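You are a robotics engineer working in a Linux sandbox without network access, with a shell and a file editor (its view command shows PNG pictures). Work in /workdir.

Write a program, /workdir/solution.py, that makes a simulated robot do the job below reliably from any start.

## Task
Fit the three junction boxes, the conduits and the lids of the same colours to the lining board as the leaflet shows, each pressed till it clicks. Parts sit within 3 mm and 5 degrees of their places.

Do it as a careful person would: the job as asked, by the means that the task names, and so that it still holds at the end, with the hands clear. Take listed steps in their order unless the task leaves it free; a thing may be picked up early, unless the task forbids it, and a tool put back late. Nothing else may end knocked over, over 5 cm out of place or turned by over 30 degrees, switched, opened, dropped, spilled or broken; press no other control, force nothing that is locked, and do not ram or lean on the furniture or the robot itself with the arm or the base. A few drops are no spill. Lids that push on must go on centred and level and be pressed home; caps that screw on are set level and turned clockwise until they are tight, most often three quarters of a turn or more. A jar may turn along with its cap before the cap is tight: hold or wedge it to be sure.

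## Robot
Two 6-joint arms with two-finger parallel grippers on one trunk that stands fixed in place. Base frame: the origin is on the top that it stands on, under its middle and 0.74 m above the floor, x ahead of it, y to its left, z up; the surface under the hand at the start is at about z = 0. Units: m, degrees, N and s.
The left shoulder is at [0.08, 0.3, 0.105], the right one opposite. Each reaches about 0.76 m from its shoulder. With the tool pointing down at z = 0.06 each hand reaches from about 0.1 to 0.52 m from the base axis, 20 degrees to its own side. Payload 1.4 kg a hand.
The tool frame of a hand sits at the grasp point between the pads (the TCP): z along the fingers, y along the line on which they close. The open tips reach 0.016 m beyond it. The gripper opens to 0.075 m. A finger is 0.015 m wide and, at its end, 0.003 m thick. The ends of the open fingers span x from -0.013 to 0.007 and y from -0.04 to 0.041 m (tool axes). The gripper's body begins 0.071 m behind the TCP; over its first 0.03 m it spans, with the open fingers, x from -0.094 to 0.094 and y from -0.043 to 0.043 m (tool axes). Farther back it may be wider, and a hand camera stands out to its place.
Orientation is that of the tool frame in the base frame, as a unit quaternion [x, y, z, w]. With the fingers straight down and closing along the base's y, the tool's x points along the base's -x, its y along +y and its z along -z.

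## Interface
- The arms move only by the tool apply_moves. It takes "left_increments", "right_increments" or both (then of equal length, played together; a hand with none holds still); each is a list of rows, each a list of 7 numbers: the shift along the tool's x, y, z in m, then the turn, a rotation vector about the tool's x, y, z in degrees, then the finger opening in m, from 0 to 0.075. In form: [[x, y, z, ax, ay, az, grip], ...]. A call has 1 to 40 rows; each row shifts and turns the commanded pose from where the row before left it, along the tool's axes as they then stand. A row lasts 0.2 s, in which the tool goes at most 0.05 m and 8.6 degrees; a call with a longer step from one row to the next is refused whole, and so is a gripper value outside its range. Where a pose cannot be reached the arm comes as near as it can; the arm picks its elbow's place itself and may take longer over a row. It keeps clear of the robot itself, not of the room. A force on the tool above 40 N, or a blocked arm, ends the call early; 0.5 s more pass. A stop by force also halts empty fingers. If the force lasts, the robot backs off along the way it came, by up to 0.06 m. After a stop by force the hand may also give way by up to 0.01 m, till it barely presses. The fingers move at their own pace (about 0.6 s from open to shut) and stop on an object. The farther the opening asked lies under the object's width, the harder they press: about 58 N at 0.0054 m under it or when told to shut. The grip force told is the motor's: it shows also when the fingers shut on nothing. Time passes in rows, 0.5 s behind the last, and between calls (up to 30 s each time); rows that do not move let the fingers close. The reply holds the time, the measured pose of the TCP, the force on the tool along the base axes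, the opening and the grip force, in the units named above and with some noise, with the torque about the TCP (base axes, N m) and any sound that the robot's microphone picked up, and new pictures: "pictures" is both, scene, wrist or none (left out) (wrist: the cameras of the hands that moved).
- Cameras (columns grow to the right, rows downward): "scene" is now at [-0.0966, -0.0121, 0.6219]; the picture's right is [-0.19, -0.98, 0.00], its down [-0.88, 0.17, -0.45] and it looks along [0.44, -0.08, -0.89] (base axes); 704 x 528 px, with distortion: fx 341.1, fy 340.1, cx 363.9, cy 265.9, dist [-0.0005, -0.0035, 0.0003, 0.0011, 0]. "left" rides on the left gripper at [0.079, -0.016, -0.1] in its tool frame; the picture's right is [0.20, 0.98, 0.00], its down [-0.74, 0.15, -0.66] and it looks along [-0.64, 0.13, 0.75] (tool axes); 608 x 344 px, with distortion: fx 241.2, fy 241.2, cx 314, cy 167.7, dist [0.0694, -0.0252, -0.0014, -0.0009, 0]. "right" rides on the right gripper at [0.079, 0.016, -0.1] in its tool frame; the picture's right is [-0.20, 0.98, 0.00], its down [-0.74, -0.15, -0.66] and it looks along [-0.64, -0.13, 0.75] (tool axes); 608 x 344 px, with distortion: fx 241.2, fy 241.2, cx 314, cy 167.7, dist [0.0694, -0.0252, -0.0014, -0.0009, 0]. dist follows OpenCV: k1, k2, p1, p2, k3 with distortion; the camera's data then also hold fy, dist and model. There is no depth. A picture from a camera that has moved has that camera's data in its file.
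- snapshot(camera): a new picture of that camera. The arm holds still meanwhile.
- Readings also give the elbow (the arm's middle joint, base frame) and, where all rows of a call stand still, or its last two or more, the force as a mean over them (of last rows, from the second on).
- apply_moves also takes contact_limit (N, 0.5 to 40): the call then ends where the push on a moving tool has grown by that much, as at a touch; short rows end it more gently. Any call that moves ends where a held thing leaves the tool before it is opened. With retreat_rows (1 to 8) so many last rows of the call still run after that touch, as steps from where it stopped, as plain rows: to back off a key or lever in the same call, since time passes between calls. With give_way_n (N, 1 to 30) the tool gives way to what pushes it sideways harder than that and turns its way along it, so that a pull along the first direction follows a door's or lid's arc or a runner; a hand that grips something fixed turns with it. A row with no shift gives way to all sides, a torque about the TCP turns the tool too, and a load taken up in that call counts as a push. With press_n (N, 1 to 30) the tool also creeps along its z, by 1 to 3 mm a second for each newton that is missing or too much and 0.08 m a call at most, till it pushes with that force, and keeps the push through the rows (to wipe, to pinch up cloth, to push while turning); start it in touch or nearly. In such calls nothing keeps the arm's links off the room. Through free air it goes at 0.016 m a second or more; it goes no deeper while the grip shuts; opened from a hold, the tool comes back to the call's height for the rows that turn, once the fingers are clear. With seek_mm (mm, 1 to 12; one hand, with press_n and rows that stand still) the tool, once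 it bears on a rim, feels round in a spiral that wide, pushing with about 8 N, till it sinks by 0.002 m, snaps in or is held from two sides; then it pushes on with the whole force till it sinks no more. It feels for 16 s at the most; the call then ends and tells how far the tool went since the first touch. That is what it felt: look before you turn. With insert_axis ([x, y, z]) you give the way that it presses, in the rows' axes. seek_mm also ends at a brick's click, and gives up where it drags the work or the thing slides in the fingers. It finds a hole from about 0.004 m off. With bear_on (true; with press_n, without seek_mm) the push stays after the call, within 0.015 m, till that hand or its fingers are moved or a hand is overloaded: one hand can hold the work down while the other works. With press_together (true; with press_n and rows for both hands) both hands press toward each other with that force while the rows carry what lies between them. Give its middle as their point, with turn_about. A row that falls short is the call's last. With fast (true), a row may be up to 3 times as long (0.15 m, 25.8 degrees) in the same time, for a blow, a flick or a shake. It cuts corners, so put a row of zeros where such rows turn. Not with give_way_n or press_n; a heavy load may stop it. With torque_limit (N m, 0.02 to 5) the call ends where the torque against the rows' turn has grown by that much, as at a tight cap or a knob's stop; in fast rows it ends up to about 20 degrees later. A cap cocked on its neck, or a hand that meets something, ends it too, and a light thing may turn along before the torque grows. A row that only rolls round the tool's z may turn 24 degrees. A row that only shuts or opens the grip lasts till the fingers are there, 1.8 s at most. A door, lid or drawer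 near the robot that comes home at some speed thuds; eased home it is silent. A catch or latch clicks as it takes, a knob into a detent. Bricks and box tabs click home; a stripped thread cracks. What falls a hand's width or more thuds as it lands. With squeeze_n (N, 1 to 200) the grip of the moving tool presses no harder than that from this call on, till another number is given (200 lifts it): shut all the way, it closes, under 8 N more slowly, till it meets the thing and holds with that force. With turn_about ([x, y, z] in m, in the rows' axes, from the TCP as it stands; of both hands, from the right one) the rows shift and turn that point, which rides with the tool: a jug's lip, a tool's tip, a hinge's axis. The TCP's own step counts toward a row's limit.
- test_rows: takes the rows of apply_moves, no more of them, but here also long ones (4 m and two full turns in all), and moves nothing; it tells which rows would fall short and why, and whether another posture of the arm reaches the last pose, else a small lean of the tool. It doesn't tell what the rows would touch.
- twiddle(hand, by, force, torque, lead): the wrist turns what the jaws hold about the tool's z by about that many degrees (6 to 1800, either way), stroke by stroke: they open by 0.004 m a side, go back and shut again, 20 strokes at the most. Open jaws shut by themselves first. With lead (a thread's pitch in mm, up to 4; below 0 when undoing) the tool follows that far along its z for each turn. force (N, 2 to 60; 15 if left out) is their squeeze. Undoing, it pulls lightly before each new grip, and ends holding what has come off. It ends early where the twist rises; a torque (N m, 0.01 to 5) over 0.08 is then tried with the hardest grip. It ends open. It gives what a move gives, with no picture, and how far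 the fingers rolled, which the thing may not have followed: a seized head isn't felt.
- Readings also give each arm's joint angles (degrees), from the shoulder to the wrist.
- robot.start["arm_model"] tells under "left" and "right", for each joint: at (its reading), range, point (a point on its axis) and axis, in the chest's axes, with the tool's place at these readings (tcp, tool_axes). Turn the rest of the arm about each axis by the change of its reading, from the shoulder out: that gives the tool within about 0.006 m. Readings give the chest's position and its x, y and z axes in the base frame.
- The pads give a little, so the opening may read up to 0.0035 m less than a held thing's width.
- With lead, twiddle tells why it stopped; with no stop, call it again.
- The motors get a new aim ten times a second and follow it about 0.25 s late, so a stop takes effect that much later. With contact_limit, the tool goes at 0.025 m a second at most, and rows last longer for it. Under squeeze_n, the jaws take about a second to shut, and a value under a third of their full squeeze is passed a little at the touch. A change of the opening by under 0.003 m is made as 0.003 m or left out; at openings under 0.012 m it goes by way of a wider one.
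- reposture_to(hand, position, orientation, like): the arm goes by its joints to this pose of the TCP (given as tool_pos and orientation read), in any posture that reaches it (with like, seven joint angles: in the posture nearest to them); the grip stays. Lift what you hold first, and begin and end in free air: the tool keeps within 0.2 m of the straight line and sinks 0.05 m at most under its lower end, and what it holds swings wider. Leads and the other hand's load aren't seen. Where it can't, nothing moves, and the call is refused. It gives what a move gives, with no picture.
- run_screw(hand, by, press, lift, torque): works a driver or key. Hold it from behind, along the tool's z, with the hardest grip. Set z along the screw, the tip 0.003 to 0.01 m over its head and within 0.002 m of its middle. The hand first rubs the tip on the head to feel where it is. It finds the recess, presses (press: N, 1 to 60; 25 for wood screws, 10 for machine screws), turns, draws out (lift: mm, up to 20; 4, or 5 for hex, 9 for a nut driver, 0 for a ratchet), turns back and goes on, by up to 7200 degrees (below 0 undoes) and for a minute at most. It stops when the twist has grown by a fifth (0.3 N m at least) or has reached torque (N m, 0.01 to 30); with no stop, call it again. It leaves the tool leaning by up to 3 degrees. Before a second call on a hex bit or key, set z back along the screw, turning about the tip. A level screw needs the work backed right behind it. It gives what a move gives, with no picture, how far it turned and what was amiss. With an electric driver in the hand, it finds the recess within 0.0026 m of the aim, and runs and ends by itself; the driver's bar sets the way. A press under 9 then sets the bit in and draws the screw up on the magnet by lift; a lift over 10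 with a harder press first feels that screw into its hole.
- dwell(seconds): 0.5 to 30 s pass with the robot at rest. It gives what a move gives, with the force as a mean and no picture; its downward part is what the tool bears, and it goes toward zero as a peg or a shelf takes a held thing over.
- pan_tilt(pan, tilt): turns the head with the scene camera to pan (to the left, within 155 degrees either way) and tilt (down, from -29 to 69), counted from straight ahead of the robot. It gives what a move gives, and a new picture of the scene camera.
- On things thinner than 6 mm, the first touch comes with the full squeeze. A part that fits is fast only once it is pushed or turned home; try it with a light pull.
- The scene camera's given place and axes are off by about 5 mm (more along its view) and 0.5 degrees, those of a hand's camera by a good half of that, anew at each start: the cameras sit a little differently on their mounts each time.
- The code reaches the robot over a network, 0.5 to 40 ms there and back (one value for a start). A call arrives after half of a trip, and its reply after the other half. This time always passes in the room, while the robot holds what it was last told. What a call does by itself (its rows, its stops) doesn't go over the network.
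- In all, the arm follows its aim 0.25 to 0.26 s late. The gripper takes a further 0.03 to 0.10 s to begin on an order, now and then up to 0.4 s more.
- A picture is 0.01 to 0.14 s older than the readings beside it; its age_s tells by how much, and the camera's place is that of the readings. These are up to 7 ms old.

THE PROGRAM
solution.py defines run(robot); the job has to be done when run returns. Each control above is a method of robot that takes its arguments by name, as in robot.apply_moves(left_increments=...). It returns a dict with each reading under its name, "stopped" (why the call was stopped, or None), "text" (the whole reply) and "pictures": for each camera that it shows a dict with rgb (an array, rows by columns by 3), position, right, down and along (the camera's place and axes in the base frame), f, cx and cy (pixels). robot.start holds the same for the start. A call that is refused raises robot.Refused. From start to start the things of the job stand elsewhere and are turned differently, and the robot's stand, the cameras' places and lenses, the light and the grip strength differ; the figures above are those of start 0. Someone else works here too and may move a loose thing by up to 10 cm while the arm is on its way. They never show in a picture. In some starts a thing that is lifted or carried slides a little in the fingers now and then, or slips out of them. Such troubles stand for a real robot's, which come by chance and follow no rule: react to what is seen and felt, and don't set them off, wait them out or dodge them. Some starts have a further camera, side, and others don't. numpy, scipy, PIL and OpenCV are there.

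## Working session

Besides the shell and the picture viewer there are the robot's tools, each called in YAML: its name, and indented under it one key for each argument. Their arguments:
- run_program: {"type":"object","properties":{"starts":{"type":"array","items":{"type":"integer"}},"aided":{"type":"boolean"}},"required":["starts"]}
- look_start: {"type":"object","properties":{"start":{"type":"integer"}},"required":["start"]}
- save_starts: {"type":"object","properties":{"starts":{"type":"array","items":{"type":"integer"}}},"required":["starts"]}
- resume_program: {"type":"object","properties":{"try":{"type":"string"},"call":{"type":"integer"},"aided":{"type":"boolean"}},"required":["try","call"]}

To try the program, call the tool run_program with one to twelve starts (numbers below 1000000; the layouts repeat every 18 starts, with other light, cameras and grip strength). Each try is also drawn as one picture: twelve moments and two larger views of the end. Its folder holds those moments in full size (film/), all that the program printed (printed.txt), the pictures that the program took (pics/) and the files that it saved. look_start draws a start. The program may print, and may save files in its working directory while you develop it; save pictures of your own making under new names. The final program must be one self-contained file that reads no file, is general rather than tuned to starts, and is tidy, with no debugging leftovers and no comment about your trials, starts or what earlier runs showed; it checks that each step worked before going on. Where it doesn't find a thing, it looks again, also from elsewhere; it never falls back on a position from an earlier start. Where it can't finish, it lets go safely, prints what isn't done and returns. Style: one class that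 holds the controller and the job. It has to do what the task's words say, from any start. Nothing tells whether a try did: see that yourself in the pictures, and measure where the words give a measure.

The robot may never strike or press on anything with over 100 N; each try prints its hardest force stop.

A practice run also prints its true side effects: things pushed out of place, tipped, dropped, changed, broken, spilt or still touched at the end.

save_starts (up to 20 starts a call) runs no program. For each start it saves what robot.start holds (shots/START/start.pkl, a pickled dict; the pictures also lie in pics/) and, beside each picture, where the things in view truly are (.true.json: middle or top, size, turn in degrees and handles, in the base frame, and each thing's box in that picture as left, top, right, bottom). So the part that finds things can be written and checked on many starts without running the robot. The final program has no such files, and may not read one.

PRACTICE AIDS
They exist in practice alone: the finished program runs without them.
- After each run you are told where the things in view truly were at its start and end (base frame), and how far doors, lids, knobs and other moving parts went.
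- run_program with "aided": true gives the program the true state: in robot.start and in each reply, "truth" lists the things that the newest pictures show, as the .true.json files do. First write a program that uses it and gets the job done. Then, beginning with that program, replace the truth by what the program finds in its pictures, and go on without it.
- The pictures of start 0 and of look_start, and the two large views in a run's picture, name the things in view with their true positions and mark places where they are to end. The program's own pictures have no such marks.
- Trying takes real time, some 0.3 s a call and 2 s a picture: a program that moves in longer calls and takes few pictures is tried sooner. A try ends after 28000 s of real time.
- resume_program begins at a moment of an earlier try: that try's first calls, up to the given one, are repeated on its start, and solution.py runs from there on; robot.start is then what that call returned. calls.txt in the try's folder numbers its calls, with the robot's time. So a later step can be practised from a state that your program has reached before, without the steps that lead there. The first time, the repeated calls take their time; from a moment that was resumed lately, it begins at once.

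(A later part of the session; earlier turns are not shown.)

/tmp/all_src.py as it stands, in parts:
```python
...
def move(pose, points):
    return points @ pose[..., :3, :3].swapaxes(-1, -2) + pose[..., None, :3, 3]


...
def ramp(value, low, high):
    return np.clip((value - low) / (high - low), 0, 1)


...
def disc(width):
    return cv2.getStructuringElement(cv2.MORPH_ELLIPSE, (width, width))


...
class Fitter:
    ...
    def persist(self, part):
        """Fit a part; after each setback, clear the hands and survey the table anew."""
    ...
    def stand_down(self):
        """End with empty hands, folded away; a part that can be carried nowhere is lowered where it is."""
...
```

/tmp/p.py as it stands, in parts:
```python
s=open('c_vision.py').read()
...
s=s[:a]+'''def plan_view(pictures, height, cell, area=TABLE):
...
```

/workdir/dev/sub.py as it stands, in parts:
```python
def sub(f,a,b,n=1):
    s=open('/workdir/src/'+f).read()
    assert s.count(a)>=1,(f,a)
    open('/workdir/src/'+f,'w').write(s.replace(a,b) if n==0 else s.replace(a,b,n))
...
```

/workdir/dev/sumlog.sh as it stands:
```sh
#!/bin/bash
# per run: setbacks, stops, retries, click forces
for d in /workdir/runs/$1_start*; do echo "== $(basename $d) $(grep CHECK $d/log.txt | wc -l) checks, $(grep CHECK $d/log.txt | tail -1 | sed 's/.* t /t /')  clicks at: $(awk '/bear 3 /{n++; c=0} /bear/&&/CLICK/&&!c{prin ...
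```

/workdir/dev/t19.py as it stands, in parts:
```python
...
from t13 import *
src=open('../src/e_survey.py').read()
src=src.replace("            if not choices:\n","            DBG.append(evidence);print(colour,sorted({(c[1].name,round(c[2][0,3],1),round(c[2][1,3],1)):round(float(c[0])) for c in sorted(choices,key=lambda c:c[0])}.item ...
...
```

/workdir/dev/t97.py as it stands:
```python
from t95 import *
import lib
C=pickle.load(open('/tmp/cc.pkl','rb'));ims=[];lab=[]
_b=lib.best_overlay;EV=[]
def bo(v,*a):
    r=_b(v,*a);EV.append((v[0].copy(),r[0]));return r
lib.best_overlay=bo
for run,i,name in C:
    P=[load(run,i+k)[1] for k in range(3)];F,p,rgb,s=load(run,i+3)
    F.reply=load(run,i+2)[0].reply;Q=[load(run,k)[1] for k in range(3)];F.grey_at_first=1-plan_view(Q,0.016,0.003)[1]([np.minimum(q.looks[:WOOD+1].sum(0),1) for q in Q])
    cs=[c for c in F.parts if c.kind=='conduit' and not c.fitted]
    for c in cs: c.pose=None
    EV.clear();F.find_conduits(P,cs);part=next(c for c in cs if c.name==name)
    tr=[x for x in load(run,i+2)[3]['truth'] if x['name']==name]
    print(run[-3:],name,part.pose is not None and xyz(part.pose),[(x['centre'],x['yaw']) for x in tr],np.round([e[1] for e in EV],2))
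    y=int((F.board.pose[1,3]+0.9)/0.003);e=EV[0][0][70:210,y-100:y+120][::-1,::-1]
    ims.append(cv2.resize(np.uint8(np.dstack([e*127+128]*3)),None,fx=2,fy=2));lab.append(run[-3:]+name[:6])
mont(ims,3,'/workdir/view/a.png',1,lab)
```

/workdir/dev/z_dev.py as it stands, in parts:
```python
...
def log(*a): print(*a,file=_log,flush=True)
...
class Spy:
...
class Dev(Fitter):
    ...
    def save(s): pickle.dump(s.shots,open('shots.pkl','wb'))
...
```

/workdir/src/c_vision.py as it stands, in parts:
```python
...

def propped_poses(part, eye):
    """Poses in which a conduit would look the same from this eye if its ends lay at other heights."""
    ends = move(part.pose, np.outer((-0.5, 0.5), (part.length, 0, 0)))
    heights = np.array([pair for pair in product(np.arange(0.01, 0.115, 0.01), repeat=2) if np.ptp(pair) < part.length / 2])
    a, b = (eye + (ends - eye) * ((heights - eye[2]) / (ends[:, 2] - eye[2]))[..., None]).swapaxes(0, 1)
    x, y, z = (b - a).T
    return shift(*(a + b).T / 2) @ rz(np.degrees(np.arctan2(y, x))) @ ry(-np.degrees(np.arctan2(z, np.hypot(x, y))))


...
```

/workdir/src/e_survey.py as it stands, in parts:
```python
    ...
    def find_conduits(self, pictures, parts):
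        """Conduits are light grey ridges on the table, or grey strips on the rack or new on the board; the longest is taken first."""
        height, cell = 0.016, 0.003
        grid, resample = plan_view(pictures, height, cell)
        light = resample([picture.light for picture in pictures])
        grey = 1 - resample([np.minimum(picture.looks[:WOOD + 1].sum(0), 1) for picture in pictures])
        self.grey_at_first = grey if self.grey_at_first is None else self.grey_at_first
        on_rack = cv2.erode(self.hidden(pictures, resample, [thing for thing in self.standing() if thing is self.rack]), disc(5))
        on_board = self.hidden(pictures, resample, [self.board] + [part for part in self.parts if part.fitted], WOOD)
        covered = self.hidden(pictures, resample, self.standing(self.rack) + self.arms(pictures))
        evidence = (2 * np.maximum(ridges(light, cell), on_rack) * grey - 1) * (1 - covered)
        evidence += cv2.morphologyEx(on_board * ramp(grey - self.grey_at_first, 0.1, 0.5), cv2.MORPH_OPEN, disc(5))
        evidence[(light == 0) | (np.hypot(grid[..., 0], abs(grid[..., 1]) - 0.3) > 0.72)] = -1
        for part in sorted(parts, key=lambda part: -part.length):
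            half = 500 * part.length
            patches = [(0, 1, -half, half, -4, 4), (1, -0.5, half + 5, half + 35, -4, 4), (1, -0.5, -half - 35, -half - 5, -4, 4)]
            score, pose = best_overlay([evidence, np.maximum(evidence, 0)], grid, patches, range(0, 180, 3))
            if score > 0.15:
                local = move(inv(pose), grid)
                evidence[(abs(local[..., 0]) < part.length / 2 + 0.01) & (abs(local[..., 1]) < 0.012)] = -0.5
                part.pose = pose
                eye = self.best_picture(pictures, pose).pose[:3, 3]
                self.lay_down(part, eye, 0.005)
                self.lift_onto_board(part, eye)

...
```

View /workdir/view/a.png

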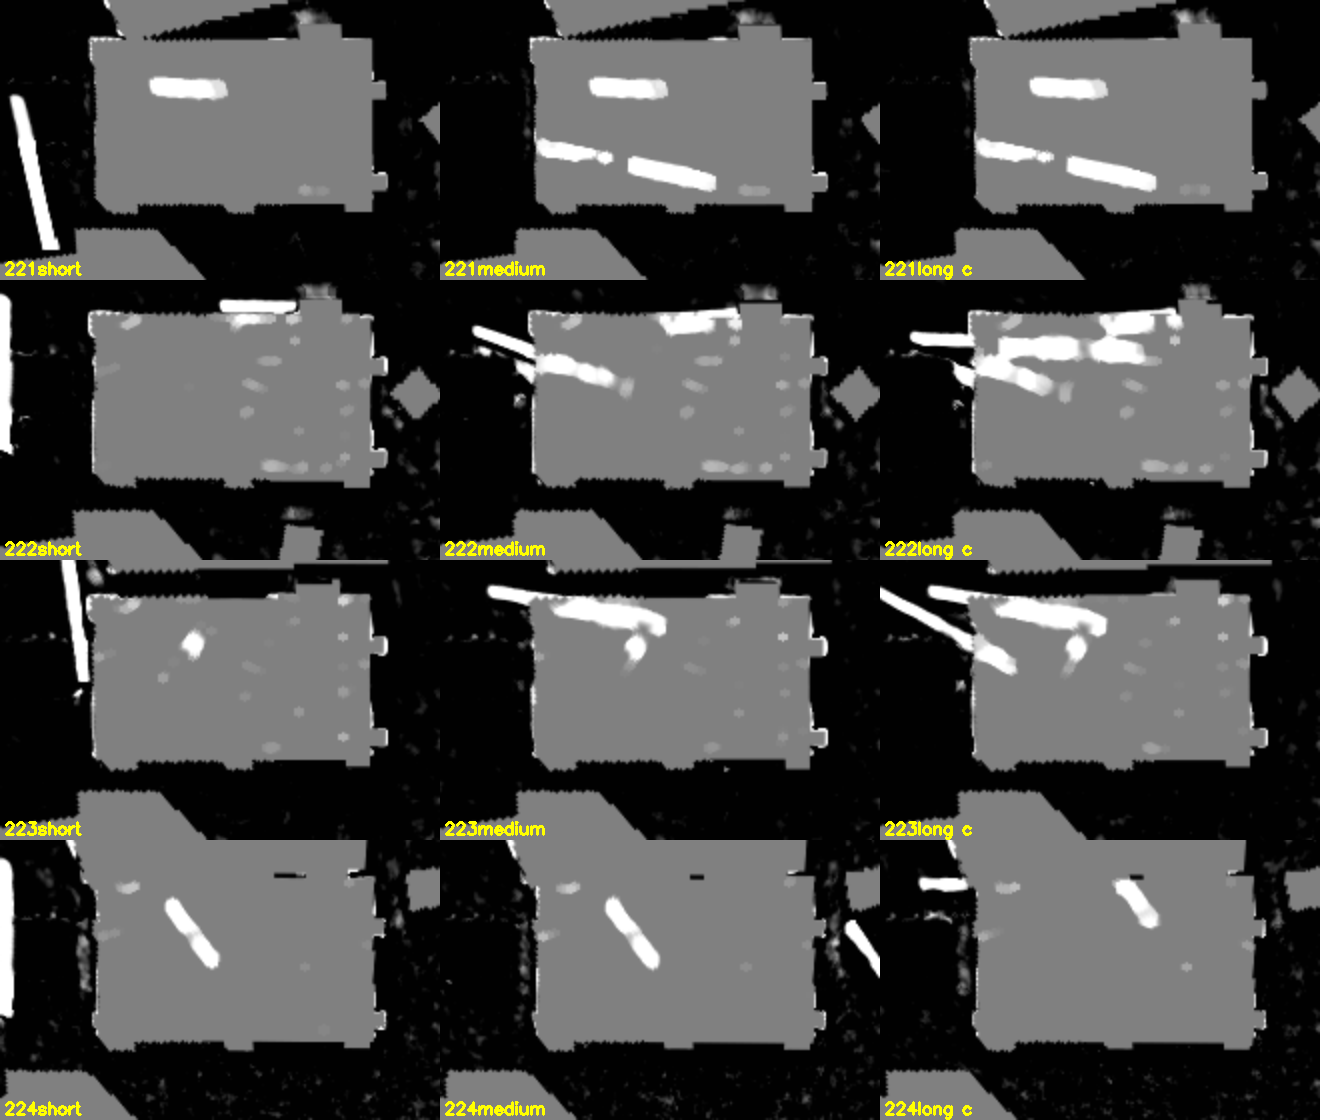

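```bash
cd /workdir/dev; cat sub.py; python3 - <<'E'
from sub import *
sub('../src/e_survey.py',"""        evidence += cv2.morphologyEx(on_board * ramp(grey - self.grey_at_first, 0.1, 0.5), cv2.MORPH_OPEN, disc(5))
""","""        fallen = cv2.morphologyEx(on_board * ramp(grey - self.grey_at_first, 0.1, 0.4), cv2.MORPH_OPEN, disc(5))
        evidence += cv2.GaussianBlur(fallen, (0, 0), 2)
""")
E
OMP_NUM_THREADS=1 python3 t97.py
```

```text
def sub(f,a,b,n=1):
    s=open('/workdir/src/'+f).read()
    assert s.count(a)>=1,(f,a)
    open('/workdir/src/'+f,'w').write(s.replace(a,b) if n==0 else s.replace(a,b,n))
def cut(f,a,b,new):
    s=open('/workdir/src/'+f).read();i=s.index(a);j=s.index(b,i+1) if b else len(s)
    open('/workdir/src/'+f,'w').write(s[:i]+new+s[j:])
221 short conduit [354.6 261.6  49.4   0.    0.   87. ] [([0.361, 0.262, 0.05], -2.0)] [1.   1.   0.93]
221 medium conduit [244.9 244.8  49.4   0.    0.   75. ] [([0.235, 0.247, 0.078], 86.0)] [1.   0.74 0.93]
221 long conduit [247.7 258.8  49.4   0.    0.   78. ] [([0.265, 1.205, -0.73], -16.0)] [0.77 0.5  0.35]
222 short conduit [440.9 157.8  49.4   0.    0.   90. ] [([0.434, 0.159, 0.05], -1.0)] [1.   1.   1.07]
222 medium conduit [372.2 377.7  49.4   0.    0.   69. ] [([0.362, 0.368, 0.05], 71.0)] [1.   0.89 0.95]
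222 long conduit [389.1 338.3  49.4   0.    0.   87. ] [([0.373, 0.302, 0.061], -88.0)] [0.78 0.6  0.83]
223 short conduit [596.1 426.6  10.    0.    0.   18. ] [([0.346, 0.264, 0.05], 55.0)] [1.   0.99 0.54]
223 medium conduit [423.1 352.2  49.4   0.    0.   81. ] [([0.387, 0.313, 0.077], -95.0)] [1.   0.79 0.76]
223 long conduit [375.2 422.7  49.4   0.    0.   60. ] [([0.394, 0.445, 0.039], 57.0)] [0.82 0.74 0.73]
224 short conduit [350.5 154.7  49.4   0.    0.   39. ] [([0.349, 0.157, 0.05], -53.0)] [1.   1.   0.88]
224 medium conduit [ 301.6 -222.3   10.     0.     0.    33. ] [([0.299, -0.219, 0.01], -147.0)] [1.   1.   0.88]
224 long conduit [375.9  50.5  49.4   0.    0.   39. ] [([0.45, 0.249, 0.01], 91.0)] [0.3  0.64]
```

```bash
cd /workdir/dev; python3 - <<'E'
from sub import *
sub('c_vision.py','''def propped_poses(part, eye):
    """Poses in which a conduit would look the same from this eye if its ends lay at other heights."""
    ends = move(part.pose, np.outer((-0.5, 0.5), (part.length, 0, 0)))
    heights = np.array([pair for pair in product(np.arange(0.01, 0.115, 0.01), repeat=2) if np.ptp(pair) < part.length / 2])
    a, b = (eye + (ends - eye) * ((heights - eye[2]) / (ends[:, 2] - eye[2]))[..., None]).swapaxes(0, 1)
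''','''def propped_poses(part, eye, count=300):
    """Poses in which a conduit would look much the same from this eye, with its ends at other heights."""
    rng = np.random.default_rng(0)
    ends = move(part.pose, np.outer((-0.5, 0.5), (part.length, 0, 0)) + rng.normal(0, (0, 0.005, 0), (count, 2, 3)))
    heights = np.maximum(rng.uniform(0, 0.09, (count, 1)) + rng.normal(0, 0.015, (count, 2)), part.rest)
    a, b = (eye + (ends - eye) * ((heights - eye[2]) / (ends[..., 2] - eye[2]))[..., None]).swapaxes(0, 1)
''')
E
cat > r16.py <<'E'
exec(open('/workdir/dev/r15.py').read().split('def run')[0])
class Short(Dropper):
    def note(s,p,e):
        log('SETBACK #%d'%s.robot.n,p.name,e);s.notes.append(str(e)[:14]);s.count[p.name]=s.count.get(p.name,0)+1
        if s.count[p.name]>4: raise KeyError
def run(robot):
    F=Short(Spy(robot));seed=int(abs(robot.start['pictures']['scene']['cx'])*1000);F.rng=np.random.default_rng(seed);F.count={}
    k=3+seed%3;F.which=[F.parts[k].name]
    try:
        for p in F.parts[:3]+[F.parts[k]]:
            F.notes=[]
            try: ok=F.persist(p)
            except KeyError: ok=False
            if F.notes: print(p.name,ok,F.notes)
        F.stand_down()
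    finally: F.save()
E
cd ..; ./mk r16; cd dev; OMP_NUM_THREADS=1 timeout 500 python3 t20.py 'range(18,36)' 2>&1 | tail -22 | cut -c1-200
```

```text
0 y-0.09 27s green box r* 2.1 l9 s-0 r23 l0 s9 r16 | green box r 0.4 l4 s-7 r23 l8 s-2 r7 | short conduit l* 2.1 l4 s-8 r7 l9 s-3 r9 x2 | short conduit r 0.1 l9 s2 r9 l8 s-2 r10 x-3
1 y-0.09 27s blue box r* 2.4 l22 s-12 r23 l26 s4 r23 | blue box r 0.3 l9 s2 r23 l8 s-2 r7 | short conduit l* 1.8 l3 s8 r9 l9 s-3 r9 x2 | short conduit r 0.1 l9 s2 r9 l8 s-2 r10 x-3
2 y-0.00 4s 
3 y-0.00 7s blue box r* 1.9 l7 s5 r23 l8 s-3 r23 | blue box r 0.4 l6 s7 r18 l7 s-5 r7 | green box r* 1.9 l6 s6 r23 l8 s-3 r23 | green box r 0.4 l6 s7 r18 l8 s-3 r7 | short conduit l 5.3 l11 s-8 r3 l22
4 y-0.20 17s orange box r* 1.7 l7 s-6 r23 l9 s4 r23 | orange box r 0.1 l5 s-7 r23 l7 s6 r11 | blue box r* 2.5 l9 s1 r23 l5 s-7 r23 | blue box r 0.9 l1 s1 r21 l0 s-0 r7 | green box r* 4.4 l39 s-15 r23 
5 y0.20 21s green box r* 1.9 l7 s5 r23 l9 s3 r23 | green box l 0.3 l17 s-5 r23 l14 s9 r8 | short conduit l* 3.1 l7 s-5 r7 l9 s-3 r9 x-29 | short conduit l 0.1 l9 s-3 r9 l7 s5 r10 x-3 | orange lid r* 1
6 y0.20 6s orange box r* 2.3 l8 s-2 r23 l9 s1 r23 | orange box l 0.8 l16 s4 r23 l2 s16 r11 | blue box r* 2.2 l17 s0 r23 l17 s1 r23 | blue box l 0.4 l16 s4 r23 l11 s12 r8
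7 y0.21 6s blue box r* 2.2 l13 s-10 r23 l17 s5 r23 | blue box l 0.3 l9 s-3 r23 l6 s5 r7 | orange lid r* 1.8 l17 s-0 r17 l17 s-3 r17 | orange lid l 0.2 l17 s2 r17 l14 s9 r16
8 y0.10 6s orange box r* 1.8 l9 s1 r23 l7 s7 r23 | orange box l 0.2 l6 s-7 r18 l4 s-8 r11 | orange lid r* 1.8 l17 s-1 r17 l17 s-4 r17 | orange lid l 0.2 l17 s0 r17 l14 s9 r18
9 y0.05 6s blue box r* 3.9 l8 s32 r23 l33 s-5 r23 | blue box r 0.4 l2 s8 r23 l6 s-5 r7
10 y0.10 8s orange box r* 2.5 l2 s-8 r15 l9 s2 r17 | orange box l 0.9 l1 s-1 r8 l1 s-1 r11 | green box r* 2.2 l0 s9 r13 l4 s8 r23 | green box r 0.4 l15 s-7 r23 l12 s-11 r8 | orange lid r* 2.6 l7 s4 r1
11 y-0.10 7s orange box r* 1.7 l7 s-5 r23 l7 s7 r23 | orange box l 0.1 l6 s-7 r18 l8 s-5 r11 | blue box r* 2.8 l18 s17 r13 l26 s4 r23 | blue box r 0.6 l9 s2 r23 l8 s-2 r7 | green lid r* 3.1 l-13 s8 r1
12 y0.10 6s green box r* 2.0 l7 s-5 r23 l4 s8 r23 | green box r 0.3 l16 s-5 r23 l13 s-10 r8
13 y0.05 5s green box r* 2.0 l1 s0 r10 l1 s1 r23 | green box r 0.3 l17 s5 r23 l14 s-9 r8
14 y0.09 8s orange box r* 1.6 l9 s1 r23 l9 s4 r23 | orange box l 0.1 l9 s-2 r23 l4 s-8 r11 | blue box r* 2.2 l14 s10 r23 l16 s-6 r23 | blue box r 0.4 l5 s8 r23 l6 s-6 r7 | orange lid r* 2.3 l25 s-2 r1
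15 y-0.20 13s blue box r* 2.9 l15 s-9 r23 l6 s-15 r23 | blue box r 1.0 l1 s1 r21 l0 s-0 r7
16 y0.05 6s orange box r* 1.9 l16 s4 r23 l15 s-9 r23 | orange box l 0.3 l1 s-0 r14 l1 s-1 r11
17 y-0.10 25s orange box r* 1.9 l8 s-3 r23 l6 s7 r23 | orange box l 0.1 l6 s-8 r23 l8 s-5 r11 | short conduit l* 3.8 l14 s9 r4 l17 s-6 r9 x-25 | short conduit r 0.1 l9 s3 r9 l8 s-2 r10 x-3
```

```bash
cd /workdir; ./mk r3; rm -rf /tmp/src_050; cp -r src /tmp/src_050
```

```text
(no output)
```

run_program:
  starts: [213,225,226,227,228,229,230,231,232,233,234,235]
  aided: true

```text
start 213: the program ran to its end; ended at 840 s after 364 calls; force stops 0; side effects: none; picture: runs/050_start213/film.png
truly, at the start (base frame, m): junction box middle [0.145, -0.56, 0.027], turned -129.0 degrees; box lid middle [0.468, -0.681, 0.014], turned 160.0 degrees; junction box middle [0.401, -0.592, 0.027], turned 15.0 degrees; box lid middle [0.162, -0.658, 0.014], turned -168.0 degrees; junction box middle [0.372, -0.446, 0.027], turned 134.0 degrees; box lid middle [0.272, -0.54, 0.014], turned 67.0 degrees; long conduit middle [0.431, 0.26, 0.01], turned -30.0 degrees; medium conduit middle [0.36, 0.144, 0.022], turned 0.0 degrees; short conduit middle [0.292, 0.068, 0.01], turned 4.0 degrees; insulating tape middle [0.71, 0.3, 0.01], turned -90.0 degrees
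truly, at the end (base frame, m): junction box middle [0.255, -0.07, 0.056], turned -90.0 degrees; box lid middle [0.255, -0.07, 0.09], turned -179.0 degrees; junction box middle [0.255, -0.33, 0.056], turned -90.0 degrees; box lid middle [0.255, -0.33, 0.09], turned -91.0 degrees; junction box middle [0.395, -0.33, 0.056], turned -90.0 degrees; box lid middle [0.395, -0.33, 0.09], turned 90.0 degrees; long conduit middle [0.395, -0.166, 0.064], turned -90.0 degrees; medium conduit middle [0.255, -0.2, 0.064], turned 90.0 degrees; short conduit middle [0.325, -0.33, 0.064], turned -90.0 degrees
SETBACK #65 blue box the arm was stopped
SETBACK #74 blue box it is not where it was seen
All parts are fitted.

start 225: the program ran to its end; ended at 946 s after 409 calls; force stops 0; side effects: none; picture: runs/050_start225/film.png
truly, at the start (base frame, m): junction box middle [0.325, -0.225, 0.027], turned 159.0 degrees; box lid middle [0.426, -0.39, 0.014], turned -41.0 degrees; junction box middle [0.531, -0.231, 0.027], turned -9.0 degrees; box lid middle [0.268, -0.33, 0.014], turned 59.0 degrees; junction box middle [0.175, -0.241, 0.027], turned -172.0 degrees; long conduit middle [0.301, 0.535, 0.01], turned -175.0 degrees; medium conduit middle [0.479, 0.289, 0.01], turned 178.0 degrees; short conduit middle [0.239, 0.331, 0.01], turned -104.0 degrees; leaflet middle [0.559, 0.047, 0.133], turned -91.0 degrees; insulating tape middle [0.71, 0.55, 0.01], turned -90.0 degrees
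truly, at the end (base frame, m): junction box middle [0.255, 0.18, 0.056], turned -90.0 degrees; box lid middle [0.255, 0.18, 0.09], turned 91.0 degrees; junction box middle [0.255, -0.08, 0.056], turned -90.0 degrees; box lid middle [0.255, -0.08, 0.09], turned 90.0 degrees; junction box middle [0.395, -0.08, 0.056], turned -90.0 degrees; box lid middle [0.395, -0.08, 0.09], turned -90.0 degrees; long conduit middle [0.395, 0.084, 0.064], turned 90.0 degrees; medium conduit middle [0.255, 0.05, 0.064], turned 90.0 degrees; short conduit middle [0.325, -0.08, 0.064], turned 90.0 degrees
SETBACK #138 green box it sits badly in the hand
All parts are fitted.

start 226: the program ran to its end; ended at 931 s after 397 calls; force stops 0; side effects: none; picture: runs/050_start226/film.png
truly, at the start (base frame, m): junction box middle [0.304, -0.144, 0.027], turned 35.0 degrees; box lid middle [0.301, -0.384, 0.014], turned 32.0 degrees; junction box middle [0.449, -0.364, 0.027], turned -102.0 degrees; box lid middle [0.181, -0.258, 0.014], turned -33.0 degrees; junction box middle [0.125, -0.094, 0.027], turned -7.0 degrees; box lid middle [0.451, -0.252, 0.014], turned 4.0 degrees; long conduit middle [0.367, 0.55, 0.01], turned 154.0 degrees; medium conduit middle [0.31, 0.444, 0.022], turned 0.0 degrees; short conduit middle [0.222, 0.335, 0.01], turned 62.0 degrees; leaflet middle [0.542, 0.19, 0.133], turned -84.0 degrees; insulating tape middle [0.66, 0.6, 0.01], turned -90.0 degrees
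truly, at the end (base frame, m): junction box middle [0.205, 0.23, 0.056], turned -90.0 degrees; box lid middle [0.205, 0.23, 0.09], turned 180.0 degrees; junction box middle [0.205, -0.03, 0.056], turned -90.0 degrees; box lid middle [0.205, -0.03, 0.09], turned 180.0 degrees; junction box middle [0.345, -0.03, 0.056], turned -90.0 degrees; box lid middle [0.345, -0.03, 0.09], turned 0.0 degrees; long conduit middle [0.345, 0.134, 0.064], turned 90.0 degrees; medium conduit middle [0.205, 0.1, 0.064], turned -90.0 degrees; short conduit middle [0.275, -0.03, 0.064], turned 90.0 degrees
SETBACK #123 green box it is not where it was seen
All parts are fitted.

start 227: the program ran to its end; ended at 840 s after 379 calls; force stops 0; side effects: none; picture: runs/050_start227/film.png
truly, at the start (base frame, m): junction box middle [0.321, -0.402, 0.027], turned 31.0 degrees; box lid middle [0.344, -0.593, 0.014], turned -6.0 degrees; junction box middle [0.554, -0.305, 0.027], turned -50.0 degrees; box lid middle [0.233, -0.566, 0.014], turned 120.0 degrees; junction box middle [0.561, -0.407, 0.027], turned -66.0 degrees; box lid middle [0.154, -0.368, 0.014], turned 159.0 degrees; long conduit middle [0.36, 0.306, 0.022], turned 0.0 degrees; medium conduit middle [0.377, 0.393, 0.01], turned 151.0 degrees; short conduit middle [0.258, 0.203, 0.01], turned 104.0 degrees; leaflet middle [0.566, 0.015, 0.133], turned -92.0 degrees; insulating tape middle [0.71, 0.4, 0.01], turned -90.0 degrees
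truly, at the end (base frame, m): junction box middle [0.255, 0.03, 0.056], turned -90.0 degrees; box lid middle [0.255, 0.03, 0.09], turned 91.0 degrees; junction box middle [0.255, -0.23, 0.056], turned -90.0 degrees; box lid middle [0.255, -0.23, 0.09], turned 180.0 degrees; junction box middle [0.395, -0.23, 0.056], turned -90.0 degrees; box lid middle [0.395, -0.23, 0.09], turned 0.0 degrees; long conduit middle [0.395, -0.066, 0.064], turned -90.0 degrees; medium conduit middle [0.255, -0.1, 0.064], turned 90.0 degrees; short conduit middle [0.325, -0.23, 0.064], turned -91.0 degrees
All parts are fitted.

start 228: the program ran to its end; ended at 832 s after 372 calls; force stops 0; side effects: none; picture: runs/050_start228/film.png
truly, at the start (base frame, m): junction box middle [0.065, -0.126, 0.027], turned -156.0 degrees; box lid middle [0.209, -0.259, 0.014], turned -17.0 degrees; junction box middle [0.416, -0.226, 0.027], turned 111.0 degrees; box lid middle [0.446, -0.342, 0.014], turned 1.0 degrees; junction box middle [0.323, -0.194, 0.027], turned 171.0 degrees; box lid middle [0.535, -0.216, 0.014], turned -135.0 degrees; long conduit middle [0.311, 0.58, 0.01], turned 11.0 degrees; medium conduit middle [0.357, 0.341, 0.01], turned 0.0 degrees; short conduit middle [0.36, 0.384, 0.022], turned -90.0 degrees; leaflet middle [0.566, 0.061, 0.133], turned -88.0 degrees
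truly, at the end (base frame, m): junction box middle [0.255, 0.23, 0.056], turned -90.0 degrees; box lid middle [0.255, 0.23, 0.09], turned 91.0 degrees; junction box middle [0.255, -0.03, 0.056], turned -90.0 degrees; box lid middle [0.255, -0.03, 0.09], turned 90.0 degrees; junction box middle [0.395, -0.03, 0.056], turned -90.0 degrees; box lid middle [0.395, -0.03, 0.09], turned -90.0 degrees; long conduit middle [0.395, 0.134, 0.064], turned -90.0 degrees; medium conduit middle [0.255, 0.1, 0.064], turned -90.0 degrees; short conduit middle [0.325, -0.03, 0.064], turned -90.0 degrees
All parts are fitted.

start 229: the program ran to its end; ended at 879 s after 397 calls; force stops 0; side effects: none; picture: runs/050_start229/film.png
truly, at the start (base frame, m): junction box middle [0.084, -0.105, 0.027], turned -104.0 degrees; box lid middle [0.445, -0.261, 0.014], turned 119.0 degrees; junction box middle [0.526, -0.447, 0.027], turned -168.0 degrees; box lid middle [0.332, -0.317, 0.014], turned 149.0 degrees; junction box middle [0.229, -0.233, 0.027], turned -74.0 degrees; box lid middle [0.204, -0.37, 0.014], turned 36.0 degrees; long conduit middle [0.3, 0.51, 0.01], turned -4.0 degrees; medium conduit middle [0.36, 0.394, 0.022], turned 0.0 degrees; short conduit middle [0.473, 0.349, 0.01], turned -92.0 degrees; leaflet middle [0.603, 0.088, 0.133], turned -90.0 degrees; insulating tape middle [0.71, 0.55, 0.01], turned -90.0 degrees
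truly, at the end (base frame, m): junction box middle [0.255, 0.18, 0.056], turned -90.0 degrees; box lid middle [0.255, 0.18, 0.09], turned -180.0 degrees; junction box middle [0.255, -0.08, 0.056], turned -90.0 degrees; box lid middle [0.255, -0.08, 0.09], turned -180.0 degrees; junction box middle [0.395, -0.08, 0.056], turned -90.0 degrees; box lid middle [0.395, -0.08, 0.09], turned 0.0 degrees; long conduit middle [0.395, 0.084, 0.064], turned -90.0 degrees; medium conduit middle [0.255, 0.05, 0.064], turned -90.0 degrees; short conduit middle [0.325, -0.08, 0.064], turned -90.0 degrees
SETBACK #71 blue box the fingers met something
SETBACK #100 blue box it is not seen in the hand
All parts are fitted.

start 230: the program ran to its end; ended at 896 s after 405 calls; force stops 0; side effects: none; picture: runs/050_start230/film.png
truly, at the start (base frame, m): junction box middle [0.345, -0.18, 0.027], turned -152.0 degrees; box lid middle [0.566, -0.281, 0.014], turned 176.0 degrees; junction box middle [0.519, -0.186, 0.027], turned 46.0 degrees; box lid middle [0.158, 0.039, 0.014], turned -60.0 degrees; junction box middle [0.386, -0.352, 0.027], turned -152.0 degrees; box lid middle [0.044, -0.138, 0.014], turned 2.0 degrees; long conduit middle [0.346, 0.589, 0.01], turned -140.0 degrees; medium conduit middle [0.36, 0.444, 0.022], turned 0.0 degrees; short conduit middle [0.27, 0.36, 0.016], turned 90.0 degrees; leaflet middle [0.553, 0.148, 0.133], turned -84.0 degrees
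truly, at the end (base frame, m): junction box middle [0.255, 0.23, 0.056], turned -90.0 degrees; box lid middle [0.255, 0.23, 0.09], turned 0.0 degrees; junction box middle [0.255, -0.03, 0.056], turned -90.0 degrees; box lid middle [0.255, -0.03, 0.09], turned -90.0 degrees; junction box middle [0.395, -0.03, 0.056], turned -90.0 degrees; box lid middle [0.395, -0.03, 0.09], turned 90.0 degrees; long conduit middle [0.395, 0.134, 0.064], turned 90.0 degrees; medium conduit middle [0.255, 0.1, 0.064], turned -90.0 degrees; short conduit middle [0.325, -0.03, 0.064], turned 90.0 degrees
All parts are fitted.

start 231: the program ran to its end; ended at 740 s after 337 calls; force stops 0; side effects: none; picture: runs/050_start231/film.png
truly, at the start (base frame, m): junction box middle [0.145, -0.56, 0.027], turned -129.0 degrees; box lid middle [0.468, -0.681, 0.014], turned 160.0 degrees; junction box middle [0.401, -0.592, 0.027], turned 15.0 degrees; box lid middle [0.162, -0.658, 0.014], turned -168.0 degrees; junction box middle [0.372, -0.446, 0.027], turned 134.0 degrees; box lid middle [0.272, -0.54, 0.014], turned 67.0 degrees; long conduit middle [0.431, 0.26, 0.01], turned -30.0 degrees; medium conduit middle [0.36, 0.144, 0.022], turned 0.0 degrees; short conduit middle [0.292, 0.068, 0.01], turned 4.0 degrees; insulating tape middle [0.71, 0.3, 0.01], turned -90.0 degrees
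truly, at the end (base frame, m): junction box middle [0.255, -0.07, 0.056], turned -90.0 degrees; box lid middle [0.255, -0.07, 0.09], turned -179.0 degrees; junction box middle [0.255, -0.33, 0.056], turned -90.0 degrees; box lid middle [0.255, -0.33, 0.09], turned -90.0 degrees; junction box middle [0.395, -0.33, 0.056], turned -90.0 degrees; box lid middle [0.395, -0.33, 0.09], turned 89.0 degrees; long conduit middle [0.395, -0.166, 0.064], turned -90.0 degrees; medium conduit middle [0.255, -0.2, 0.064], turned 90.0 degrees; short conduit middle [0.325, -0.33, 0.064], turned -90.0 degrees
All parts are fitted.

start 232: the program ran to its end; ended at 922 s after 414 calls; force stops 0; side effects: none; picture: runs/050_start232/film.png
truly, at the start (base frame, m): junction box middle [0.478, -0.208, 0.027], turned 27.0 degrees; box lid middle [0.232, -0.336, 0.014], turned 0.0 degrees; junction box middle [0.599, -0.234, 0.027], turned -42.0 degrees; box lid middle [0.289, -0.23, 0.014], turned 150.0 degrees; junction box middle [0.163, -0.093, 0.027], turned -47.0 degrees; box lid middle [0.335, -0.337, 0.014], turned -12.0 degrees; long conduit middle [0.4, 0.542, 0.01], turned -51.0 degrees; medium conduit middle [0.283, 0.271, 0.012], turned -173.0 degrees; short conduit middle [0.46, 0.306, 0.01], turned 21.0 degrees; leaflet middle [0.627, 0.084, 0.133], turned -92.0 degrees; insulating tape middle [0.71, 0.55, 0.01], turned -90.0 degrees
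truly, at the end (base frame, m): junction box middle [0.255, 0.18, 0.056], turned -90.0 degrees; box lid middle [0.255, 0.18, 0.09], turned -179.0 degrees; junction box middle [0.255, -0.08, 0.056], turned -90.0 degrees; box lid middle [0.255, -0.08, 0.09], turned -180.0 degrees; junction box middle [0.395, -0.08, 0.056], turned -90.0 degrees; box lid middle [0.395, -0.08, 0.09], turned 1.0 degrees; long conduit middle [0.395, 0.084, 0.064], turned -90.0 degrees; medium conduit middle [0.255, 0.05, 0.064], turned 90.0 degrees; short conduit middle [0.325, -0.08, 0.064], turned 90.0 degrees
SETBACK #92 blue box it is not where it was seen
SETBACK #245 long conduit it is not seen in the hand
All parts are fitted.

start 233: the program ran to its end; ended at 926 s after 423 calls; force stops 0; side effects: none; picture: runs/050_start233/film.png
truly, at the start (base frame, m): junction box middle [0.491, -0.351, 0.027], turned 65.0 degrees; box lid middle [0.641, -0.359, 0.014], turned -42.0 degrees; junction box middle [0.131, -0.463, 0.027], turned -120.0 degrees; junction box middle [0.205, -0.37, 0.027], turned -164.0 degrees; box lid middle [0.276, -0.602, 0.014], turned -70.0 degrees; long conduit middle [0.343, 0.364, 0.01], turned 179.0 degrees; medium conduit middle [0.331, 0.306, 0.022], turned 180.0 degrees; short conduit middle [0.266, 0.129, 0.01], turned -101.0 degrees; insulating tape middle [0.71, 0.4, 0.01], turned -90.0 degrees; leaflet middle [0.63, -0.021, 0.133], turned -84.0 degrees
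truly, at the end (base frame, m): junction box middle [0.255, 0.03, 0.056], turned -90.0 degrees; box lid middle [0.255, 0.03, 0.09], turned 0.0 degrees; junction box middle [0.255, -0.23, 0.056], turned -90.0 degrees; box lid middle [0.255, -0.23, 0.09], turned -90.0 degrees; junction box middle [0.395, -0.23, 0.056], turned -90.0 degrees; box lid middle [0.395, -0.23, 0.09], turned 0.0 degrees; long conduit middle [0.395, -0.066, 0.064], turned 90.0 degrees; medium conduit middle [0.255, -0.1, 0.064], turned 90.0 degrees; short conduit middle [0.325, -0.23, 0.064], turned -89.0 degrees
SETBACK #94 blue box it is not where it was seen
All parts are fitted.

start 234: the program ran to its end; ended at 1014 s after 441 calls; force stops 0; side effects: none; picture: runs/050_start234/film.png
truly, at the start (base frame, m): junction box middle [0.555, -0.403, 0.027], turned 74.0 degrees; box lid middle [0.406, -0.584, 0.014], turned 58.0 degrees; junction box middle [0.344, -0.439, 0.027], turned 38.0 degrees; box lid middle [0.203, -0.387, 0.014], turned 101.0 degrees; junction box middle [0.462, -0.375, 0.027], turned 82.0 degrees; box lid middle [0.087, -0.473, 0.014], turned -53.0 degrees; long conduit middle [0.277, 0.281, 0.019], turned 180.0 degrees; medium conduit middle [0.297, 0.361, 0.01], turned 178.0 degrees; short conduit middle [0.418, 0.158, 0.01], turned -179.0 degrees; insulating tape middle [0.71, 0.4, 0.01], turned -90.0 degrees; leaflet middle [0.572, -0.085, 0.133], turned -96.0 degrees
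truly, at the end (base frame, m): junction box middle [0.255, 0.03, 0.056], turned -90.0 degrees; box lid middle [0.255, 0.03, 0.09], turned -180.0 degrees; junction box middle [0.255, -0.23, 0.056], turned -90.0 degrees; box lid middle [0.255, -0.23, 0.09], turned -180.0 degrees; junction box middle [0.395, -0.23, 0.056], turned -90.0 degrees; box lid middle [0.395, -0.23, 0.09], turned 89.0 degrees; long conduit middle [0.395, -0.066, 0.064], turned 90.0 degrees; medium conduit middle [0.255, -0.1, 0.064], turned 90.0 degrees; short conduit middle [0.325, -0.23, 0.064], turned 90.0 degrees
SETBACK #207 short conduit it is not where it was seen
All parts are fitted.

start 235: the program ran to its end; ended at 765 s after 346 calls; force stops 0; side effects: none; picture: runs/050_start235/film.png
truly, at the start (base frame, m): junction box middle [0.284, -0.375, 0.027], turned -162.0 degrees; box lid middle [0.15, -0.426, 0.014], turned -17.0 degrees; junction box middle [0.549, -0.406, 0.027], turned -130.0 degrees; box lid middle [0.198, -0.556, 0.014], turned -36.0 degrees; junction box middle [0.41, -0.445, 0.027], turned 3.0 degrees; box lid middle [0.312, -0.6, 0.014], turned -82.0 degrees; long conduit middle [0.36, 0.306, 0.022], turned 0.0 degrees; medium conduit middle [0.36, 0.244, 0.022], turned 0.0 degrees; short conduit middle [0.433, 0.145, 0.012], turned 144.0 degrees; insulating tape middle [0.71, 0.4, 0.01], turned -90.0 degrees; leaflet middle [0.614, -0.051, 0.133], turned -99.0 degrees
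truly, at the end (base frame, m): junction box middle [0.255, 0.03, 0.056], turned -90.0 degrees; box lid middle [0.255, 0.03, 0.09], turned 90.0 degrees; junction box middle [0.255, -0.23, 0.056], turned -90.0 degrees; box lid middle [0.255, -0.23, 0.09], turned 1.0 degrees; junction box middle [0.395, -0.23, 0.056], turned -90.0 degrees; box lid middle [0.395, -0.23, 0.09], turned 0.0 degrees; long conduit middle [0.395, -0.066, 0.064], turned -90.0 degrees; medium conduit middle [0.255, -0.1, 0.064], turned -90.0 degrees; short conduit middle [0.325, -0.23, 0.064], turned 93.0 degrees
SETBACK #64 blue box the fingers met something
All parts are fitted.
```

```bash
cd /workdir; dev/sumlog.sh 050 4; f(){ grep -v "settle\|sight board" runs/050_start$1/log.txt | sed 's/  */ /g' | cut -c1-170 | grep -B$3 -A$4 "SETBACK #$2"; }; echo; f 229 71 14 50; 
```

```text
== 050_start213 9 checks, t 829.2 real 1399  clicks at: 25 20 20 4 20 3 12 12 12 
58: #65 apply_moves {} STOP stopped in row 26 (right hand): the held thing left the tool
59:SETBACK #65 blue box the arm was stopped
65:SETBACK #74 blue box it is not where it was seen
== 050_start225 9 checks, t 934.6 real 1574  clicks at: 20 16 20 8 4 16 12 12 12 
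125:SETBACK #138 green box it sits badly in the hand
== 050_start226 9 checks, t 919.1 real 1605  clicks at: 20 25 20 4 8 4 12 12 16 
104:SETBACK #123 green box it is not where it was seen
== 050_start227 9 checks, t 827.2 real 1387  clicks at: 25 20 20 12 4 4 16 16 16 
== 050_start228 9 checks, t 819.6 real 1295  clicks at: 20 20 20 4 16 4 12 12 16 
== 050_start229 9 checks, t 867.8 real 1487  clicks at: 20 25 20 12 12 16 12 12 12 
59:SETBACK #71 blue box the fingers met something
85:SETBACK #100 blue box it is not seen in the hand
== 050_start230 9 checks, t 883.4 real 1445  clicks at: 20 20 20 4 12 12 12 12 12 
== 050_start231 9 checks, t 729.5 real 1273  clicks at: 25 20 20 4 12 (2 tries) 3 12 12 12 
== 050_start232 9 checks, t 910.2 real 1551  clicks at: 25 25 25 4 8 4 12 16 16 (2 tries) 
74:SETBACK #92 blue box it is not where it was seen
228:SETBACK #245 long conduit it is not seen in the hand
== 050_start233 9 checks, t 915.5 real 1498  clicks at: 25 20 20 4 16 4 12 12 12 
74:SETBACK #94 blue box it is not where it was seen
== 050_start234 9 checks, t 1003.4 real 1643  clicks at: 20 20 25 8 4 4 12 12 16 
172:SETBACK #207 short conduit it is not where it was seen
== 050_start235 9 checks, t 754.4 real 1285  clicks at: 25 25 25 4 4 4 12 12 12 
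56:SETBACK #64 blue box the fingers met something

 #44 bear 20 True CLICK [ 0.1 0.1 0.2 0.1 0.1 -0. ] F [-0.2, 1.1, 18.5]
 #48 fingers 0.0654 0.0653 0.0
 #49 glide True err [-0.5 0.2 2.2] 0.34 F [-2.1, 0.2, -3.1]
 pic11 #50 sight orange box True fit 0.89 0.70 0.69 0.78 346 moved [-0.3 -0.3 0.4 0.1 0.4 0.1] cam [-0. -0. 0. -0. 0. 0.]
 CHECK orange box t 109.6 real 236
 plan blue box right tilt 0 final cost 2.0 q [-13. 45. 61. 64. -23. -68.] -> [ 53. -3. 121. 46. -19. -51.] 0.1s
 pic12 fingers fit 0.75 123 [ 0. 4.8 0.1 -0. 0. -0.1]
 vantage [ -4. -4. -9. 16. 10. -37.]
 pic15 #62 sight blue box True fit 0.84 0.76 0.66 0.74 492 moved [ 3.5 -0.2 -0. 0. -0. 5.3] cam [-0.7 0.3 -6. -0.2 -0.1 -0.1]
 plan blue box right tilt 0 final cost -0.3 q [-16. 45. 61. 62. -17. -61.] -> [ 53. 0. 117. 48. -14. -51.] 0.0s
 pic16 #64 sight blue box True fit 0.81 376 moved [ 1.1 0.1 -0. -0. -0. 0.1] cam [-0.3 -0. -1.2 0.2 0.1 0.1]
 pic17 #68 sight blue box True fit 0.79 379 moved [-0.9 0.4 -0. -0. -0. -0.1] cam [-0.3 0.5 0.4 0. 0. 0.1]
 #69 glide True err [-2.4 -0. -6.7] 0.73 F [-3.8, 0.0, -1.9]
 #71 reach False err [ 3.4 -1.6 4.7] F [2.9, -1.0, -0.4]
SETBACK #71 blue box the fingers met something
 #72 fingers 0.0801 0.0751 0.1
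 #73 glide True err [-0.5 -0.5 1.3] 0.19 F [-7.1, 0.9, -2.1]
 pic18 #85 sight rack True fit 0.60 785 moved [ 2.2 4. 0. 0. -0. -2.4] cam [-0.2 -1. -0.6 0. 0. 0.2]
 pic19 #85 sight blue box True fit 0.60 0.51 0.66 0.73 339 moved [ 1.2 -1.4 0. -0. -0. -88.5] cam [-0.1 -0.3 0. -0. 0. -0. ]
 pic19 #85 sight green box True fit 0.72 0.66 0.61 0.68 457 moved [ 0.2 -1.1 -0. 0. -0. -3.6] cam [-0. -0. -0. -0. 0. -0.]
 pic19 #85 sight orange lid True fit 0.89 133 moved [ 1.4 -2.1 0. 0. 0. -0.2] cam [-0. -0.1 0. -0. 0. -0. ]
 pic19 #85 sight blue lid True fit 0.92 129 moved [-0.1 -1.1 0. 0. -0. -1.9] cam [ 0. -0. 0. -0. -0. -0.]
 pic19 #85 sight green lid True fit 0.87 112 moved [ 0.7 -0.6 0. 0. -0. -3.9] cam [ 0. 0. 0. -0. -0. 0.]
 plan blue box right tilt 0 final cost 2.0 q [-15. 45. 61. 63. -17. -62.] -> [ 53. 0. 117. 49. -15. -51.] 0.1s
 vantage [ -4. -2. -11. 18. 9. -37.]
 pic21 FALLEN blue box [0.88 0.87 0.87] True [ 522. -448.3 12. 0. 0. -77.7] tilt 0 [[0.526, -0.447, 0.027]]
 pic21 #88 sight blue box True fit 0.87 0.77 0.67 0.77 505 moved [-0. -0.3 -0. 0. 0. -0. ] cam [ 0.1 -0.5 -0.2 -0.2 -0. -0.1]
 plan blue box right tilt 0 final cost 0.5 q [-15. 45. 61. 62. -17. -61.] -> [ 53. 0. 117. 49. -14. -51.] 0.1s
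 pic22 #90 sight blue box True fit 0.80 360 moved [ 0.2 0.5 -0. -0. -0. 0.3] cam [-0.5 0.6 -0.3 0.1 0.1 0.2]
 pic23 #92 sight blue box True fit 0.76 376 moved [ 1.4 -0.4 0. -0. 0. -0.2] cam [-0. -0.4 -0.3 0. 0. 0. ]
 #93 glide True err [-1. -0.3 -6.2] 0.44 F [6.4, -0.9, 1.6]
 #95 reach True err [0.5 0.5 2.7] F [5.6, -2.3, 0.3]
 #96 fingers 0 0.0558 14.8
 #97 glide True err [-0.7 2. -0.5] 0.35 F [-10.1, 1.4, -2.5]
 #99 fingers 0 0.0551 49.5
 pic24 load False fit 0.44 17 in tool [0. 0. 0. 0. 0. 0.]
SETBACK #100 blue box it is not seen in the hand
 #101 glide True err [-0.7 -1. -3. ] 0.53 F [-0.8, -3.6, -2.7]
 pic25 load True fit 0.67 17 in tool [ 1.5 -0.3 1.3 0. 2.3 -0. ]
 #107 glide True err [-0.1 2.9 4. ] 0.65 F [-1.4, 2.1, 5.8]
 #111 fingers 0.0741 0.0741 0.1
 #112 glide True err [1. 2.1 2.9] 0.55 F [-1.8, -2.7, -3.1]
 pic26 #113 sight blue box True fit 0.81 376 moved [ 3.2 -0.2 0. -0. 0. 0.5] cam [-0.1 -0.6 -0.2 -0. 0. 0. ]
 pic27 #125 sight rack True fit 0.62 785 moved [ 2.1 4.5 0. 0. -0. -2.6] cam [-0.2 -0.7 -0.5 0. 0. 0.1]
 pic29 #125 sight blue box True fit 0.74 0.91 0.88 0.69 419 moved [ 1.6 0.8 0. 0. 0. 90.3] cam [ 0. -0.3 0.1 -0. -0. -0. ]
 pic28 #125 sight green box True fit 0.72 0.66 0.61 0.65 457 moved [ 0.4 -1.2 -0. 0. -0. -3.5] cam [-0. -0.1 -0. -0. -0. -0. ]
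 pic28 #125 sight orange lid True fit 0.90 133 moved [ 1.4 -2. 0. 0. 0. -0.5] cam [-0. -0.1 0. -0. 0. -0. ]
 pic28 #125 sight blue lid True fit 0.81 129 moved [ 0.1 0.7 -0. 0. -0. -1.4] cam [ 0. 0. -0. 0. -0. 0.]
 pic28 #125 sight green lid True fit 0.92 112 moved [ 0.6 -1.3 0. 0. -0. -3.9] cam [ 0. -0. 0. -0. -0. 0.]
 plan blue box right tilt 0 final cost 1.7 q [81. 21. 99. 56. -2. 10.] -> [ 45. 12. 105. 59. -2. -44.] 0.3s
 vantage [ -0. -3. -12. 14. -0. 0.]
 pic30 FALLEN blue box [0.87 0.85 0.83] True [139.2 4.7 12. 0. 0. 90.9] tilt 0 [[0.137, 0.006, 0.027]]
 pic30 #128 sight blue box True fit 0.87 0.74 0.61 0.75 432 moved [ 0.3 0.3 0. -0. -0. -0.1] cam [ 0. -0.6 0.9 0. 0. 0. ]
 plan blue box right tilt 0 final cost 0.2 q [81. 22. 98. 56. -2. 10.] -> [ 45. 12. 105. 59. -2. -44.] 0.1s
 pic31 #130 sight blue box True fit 0.84 426 moved [-0.1 -0.3 0. 0. -0. -0.1] cam [ 0.2 -0.2 0.3 0. -0. -0. ]
 pic32 #133 sight blue box True fit 0.83 426 moved [-0.5 -1. 0. -0. -0. -0.4] cam [ 0.3 0. 0.2 0. 0. -0. ]
 #134 glide True err [-1.6 -1. 0.7] 0.15 F [0.7, 0.4, 1.0]
 #134 reach True err [-1.6 -1. 0.7] F [0.7, 0.4, 1.0]
 #135 fingers 0 0.0558 11.9
 #136 glide True err [ 0.1 -0. -2.7] 0.29 F [-0.1, 0.9, -2.9]
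 #138 fingers 0 0.0551 48.4
 pic33 load True fit 0.63 17 in tool [-0.8 -0.2 1.8 0. -0.3 -0.1]
 pic34 load True fit 0.66 17 in tool [-0.7 -0.1 2.2 -0. 0.2 -0.2]
 #143 glide True err [0.2 0.1 0.2] 0.13 F [-0.3, 0.0, 2.7]
 #144 bear 3 True [ 0.1 -0.3 5.2 -0.4 -0.1 -0.5] F [-0.2, -0.1, 0.1]
```

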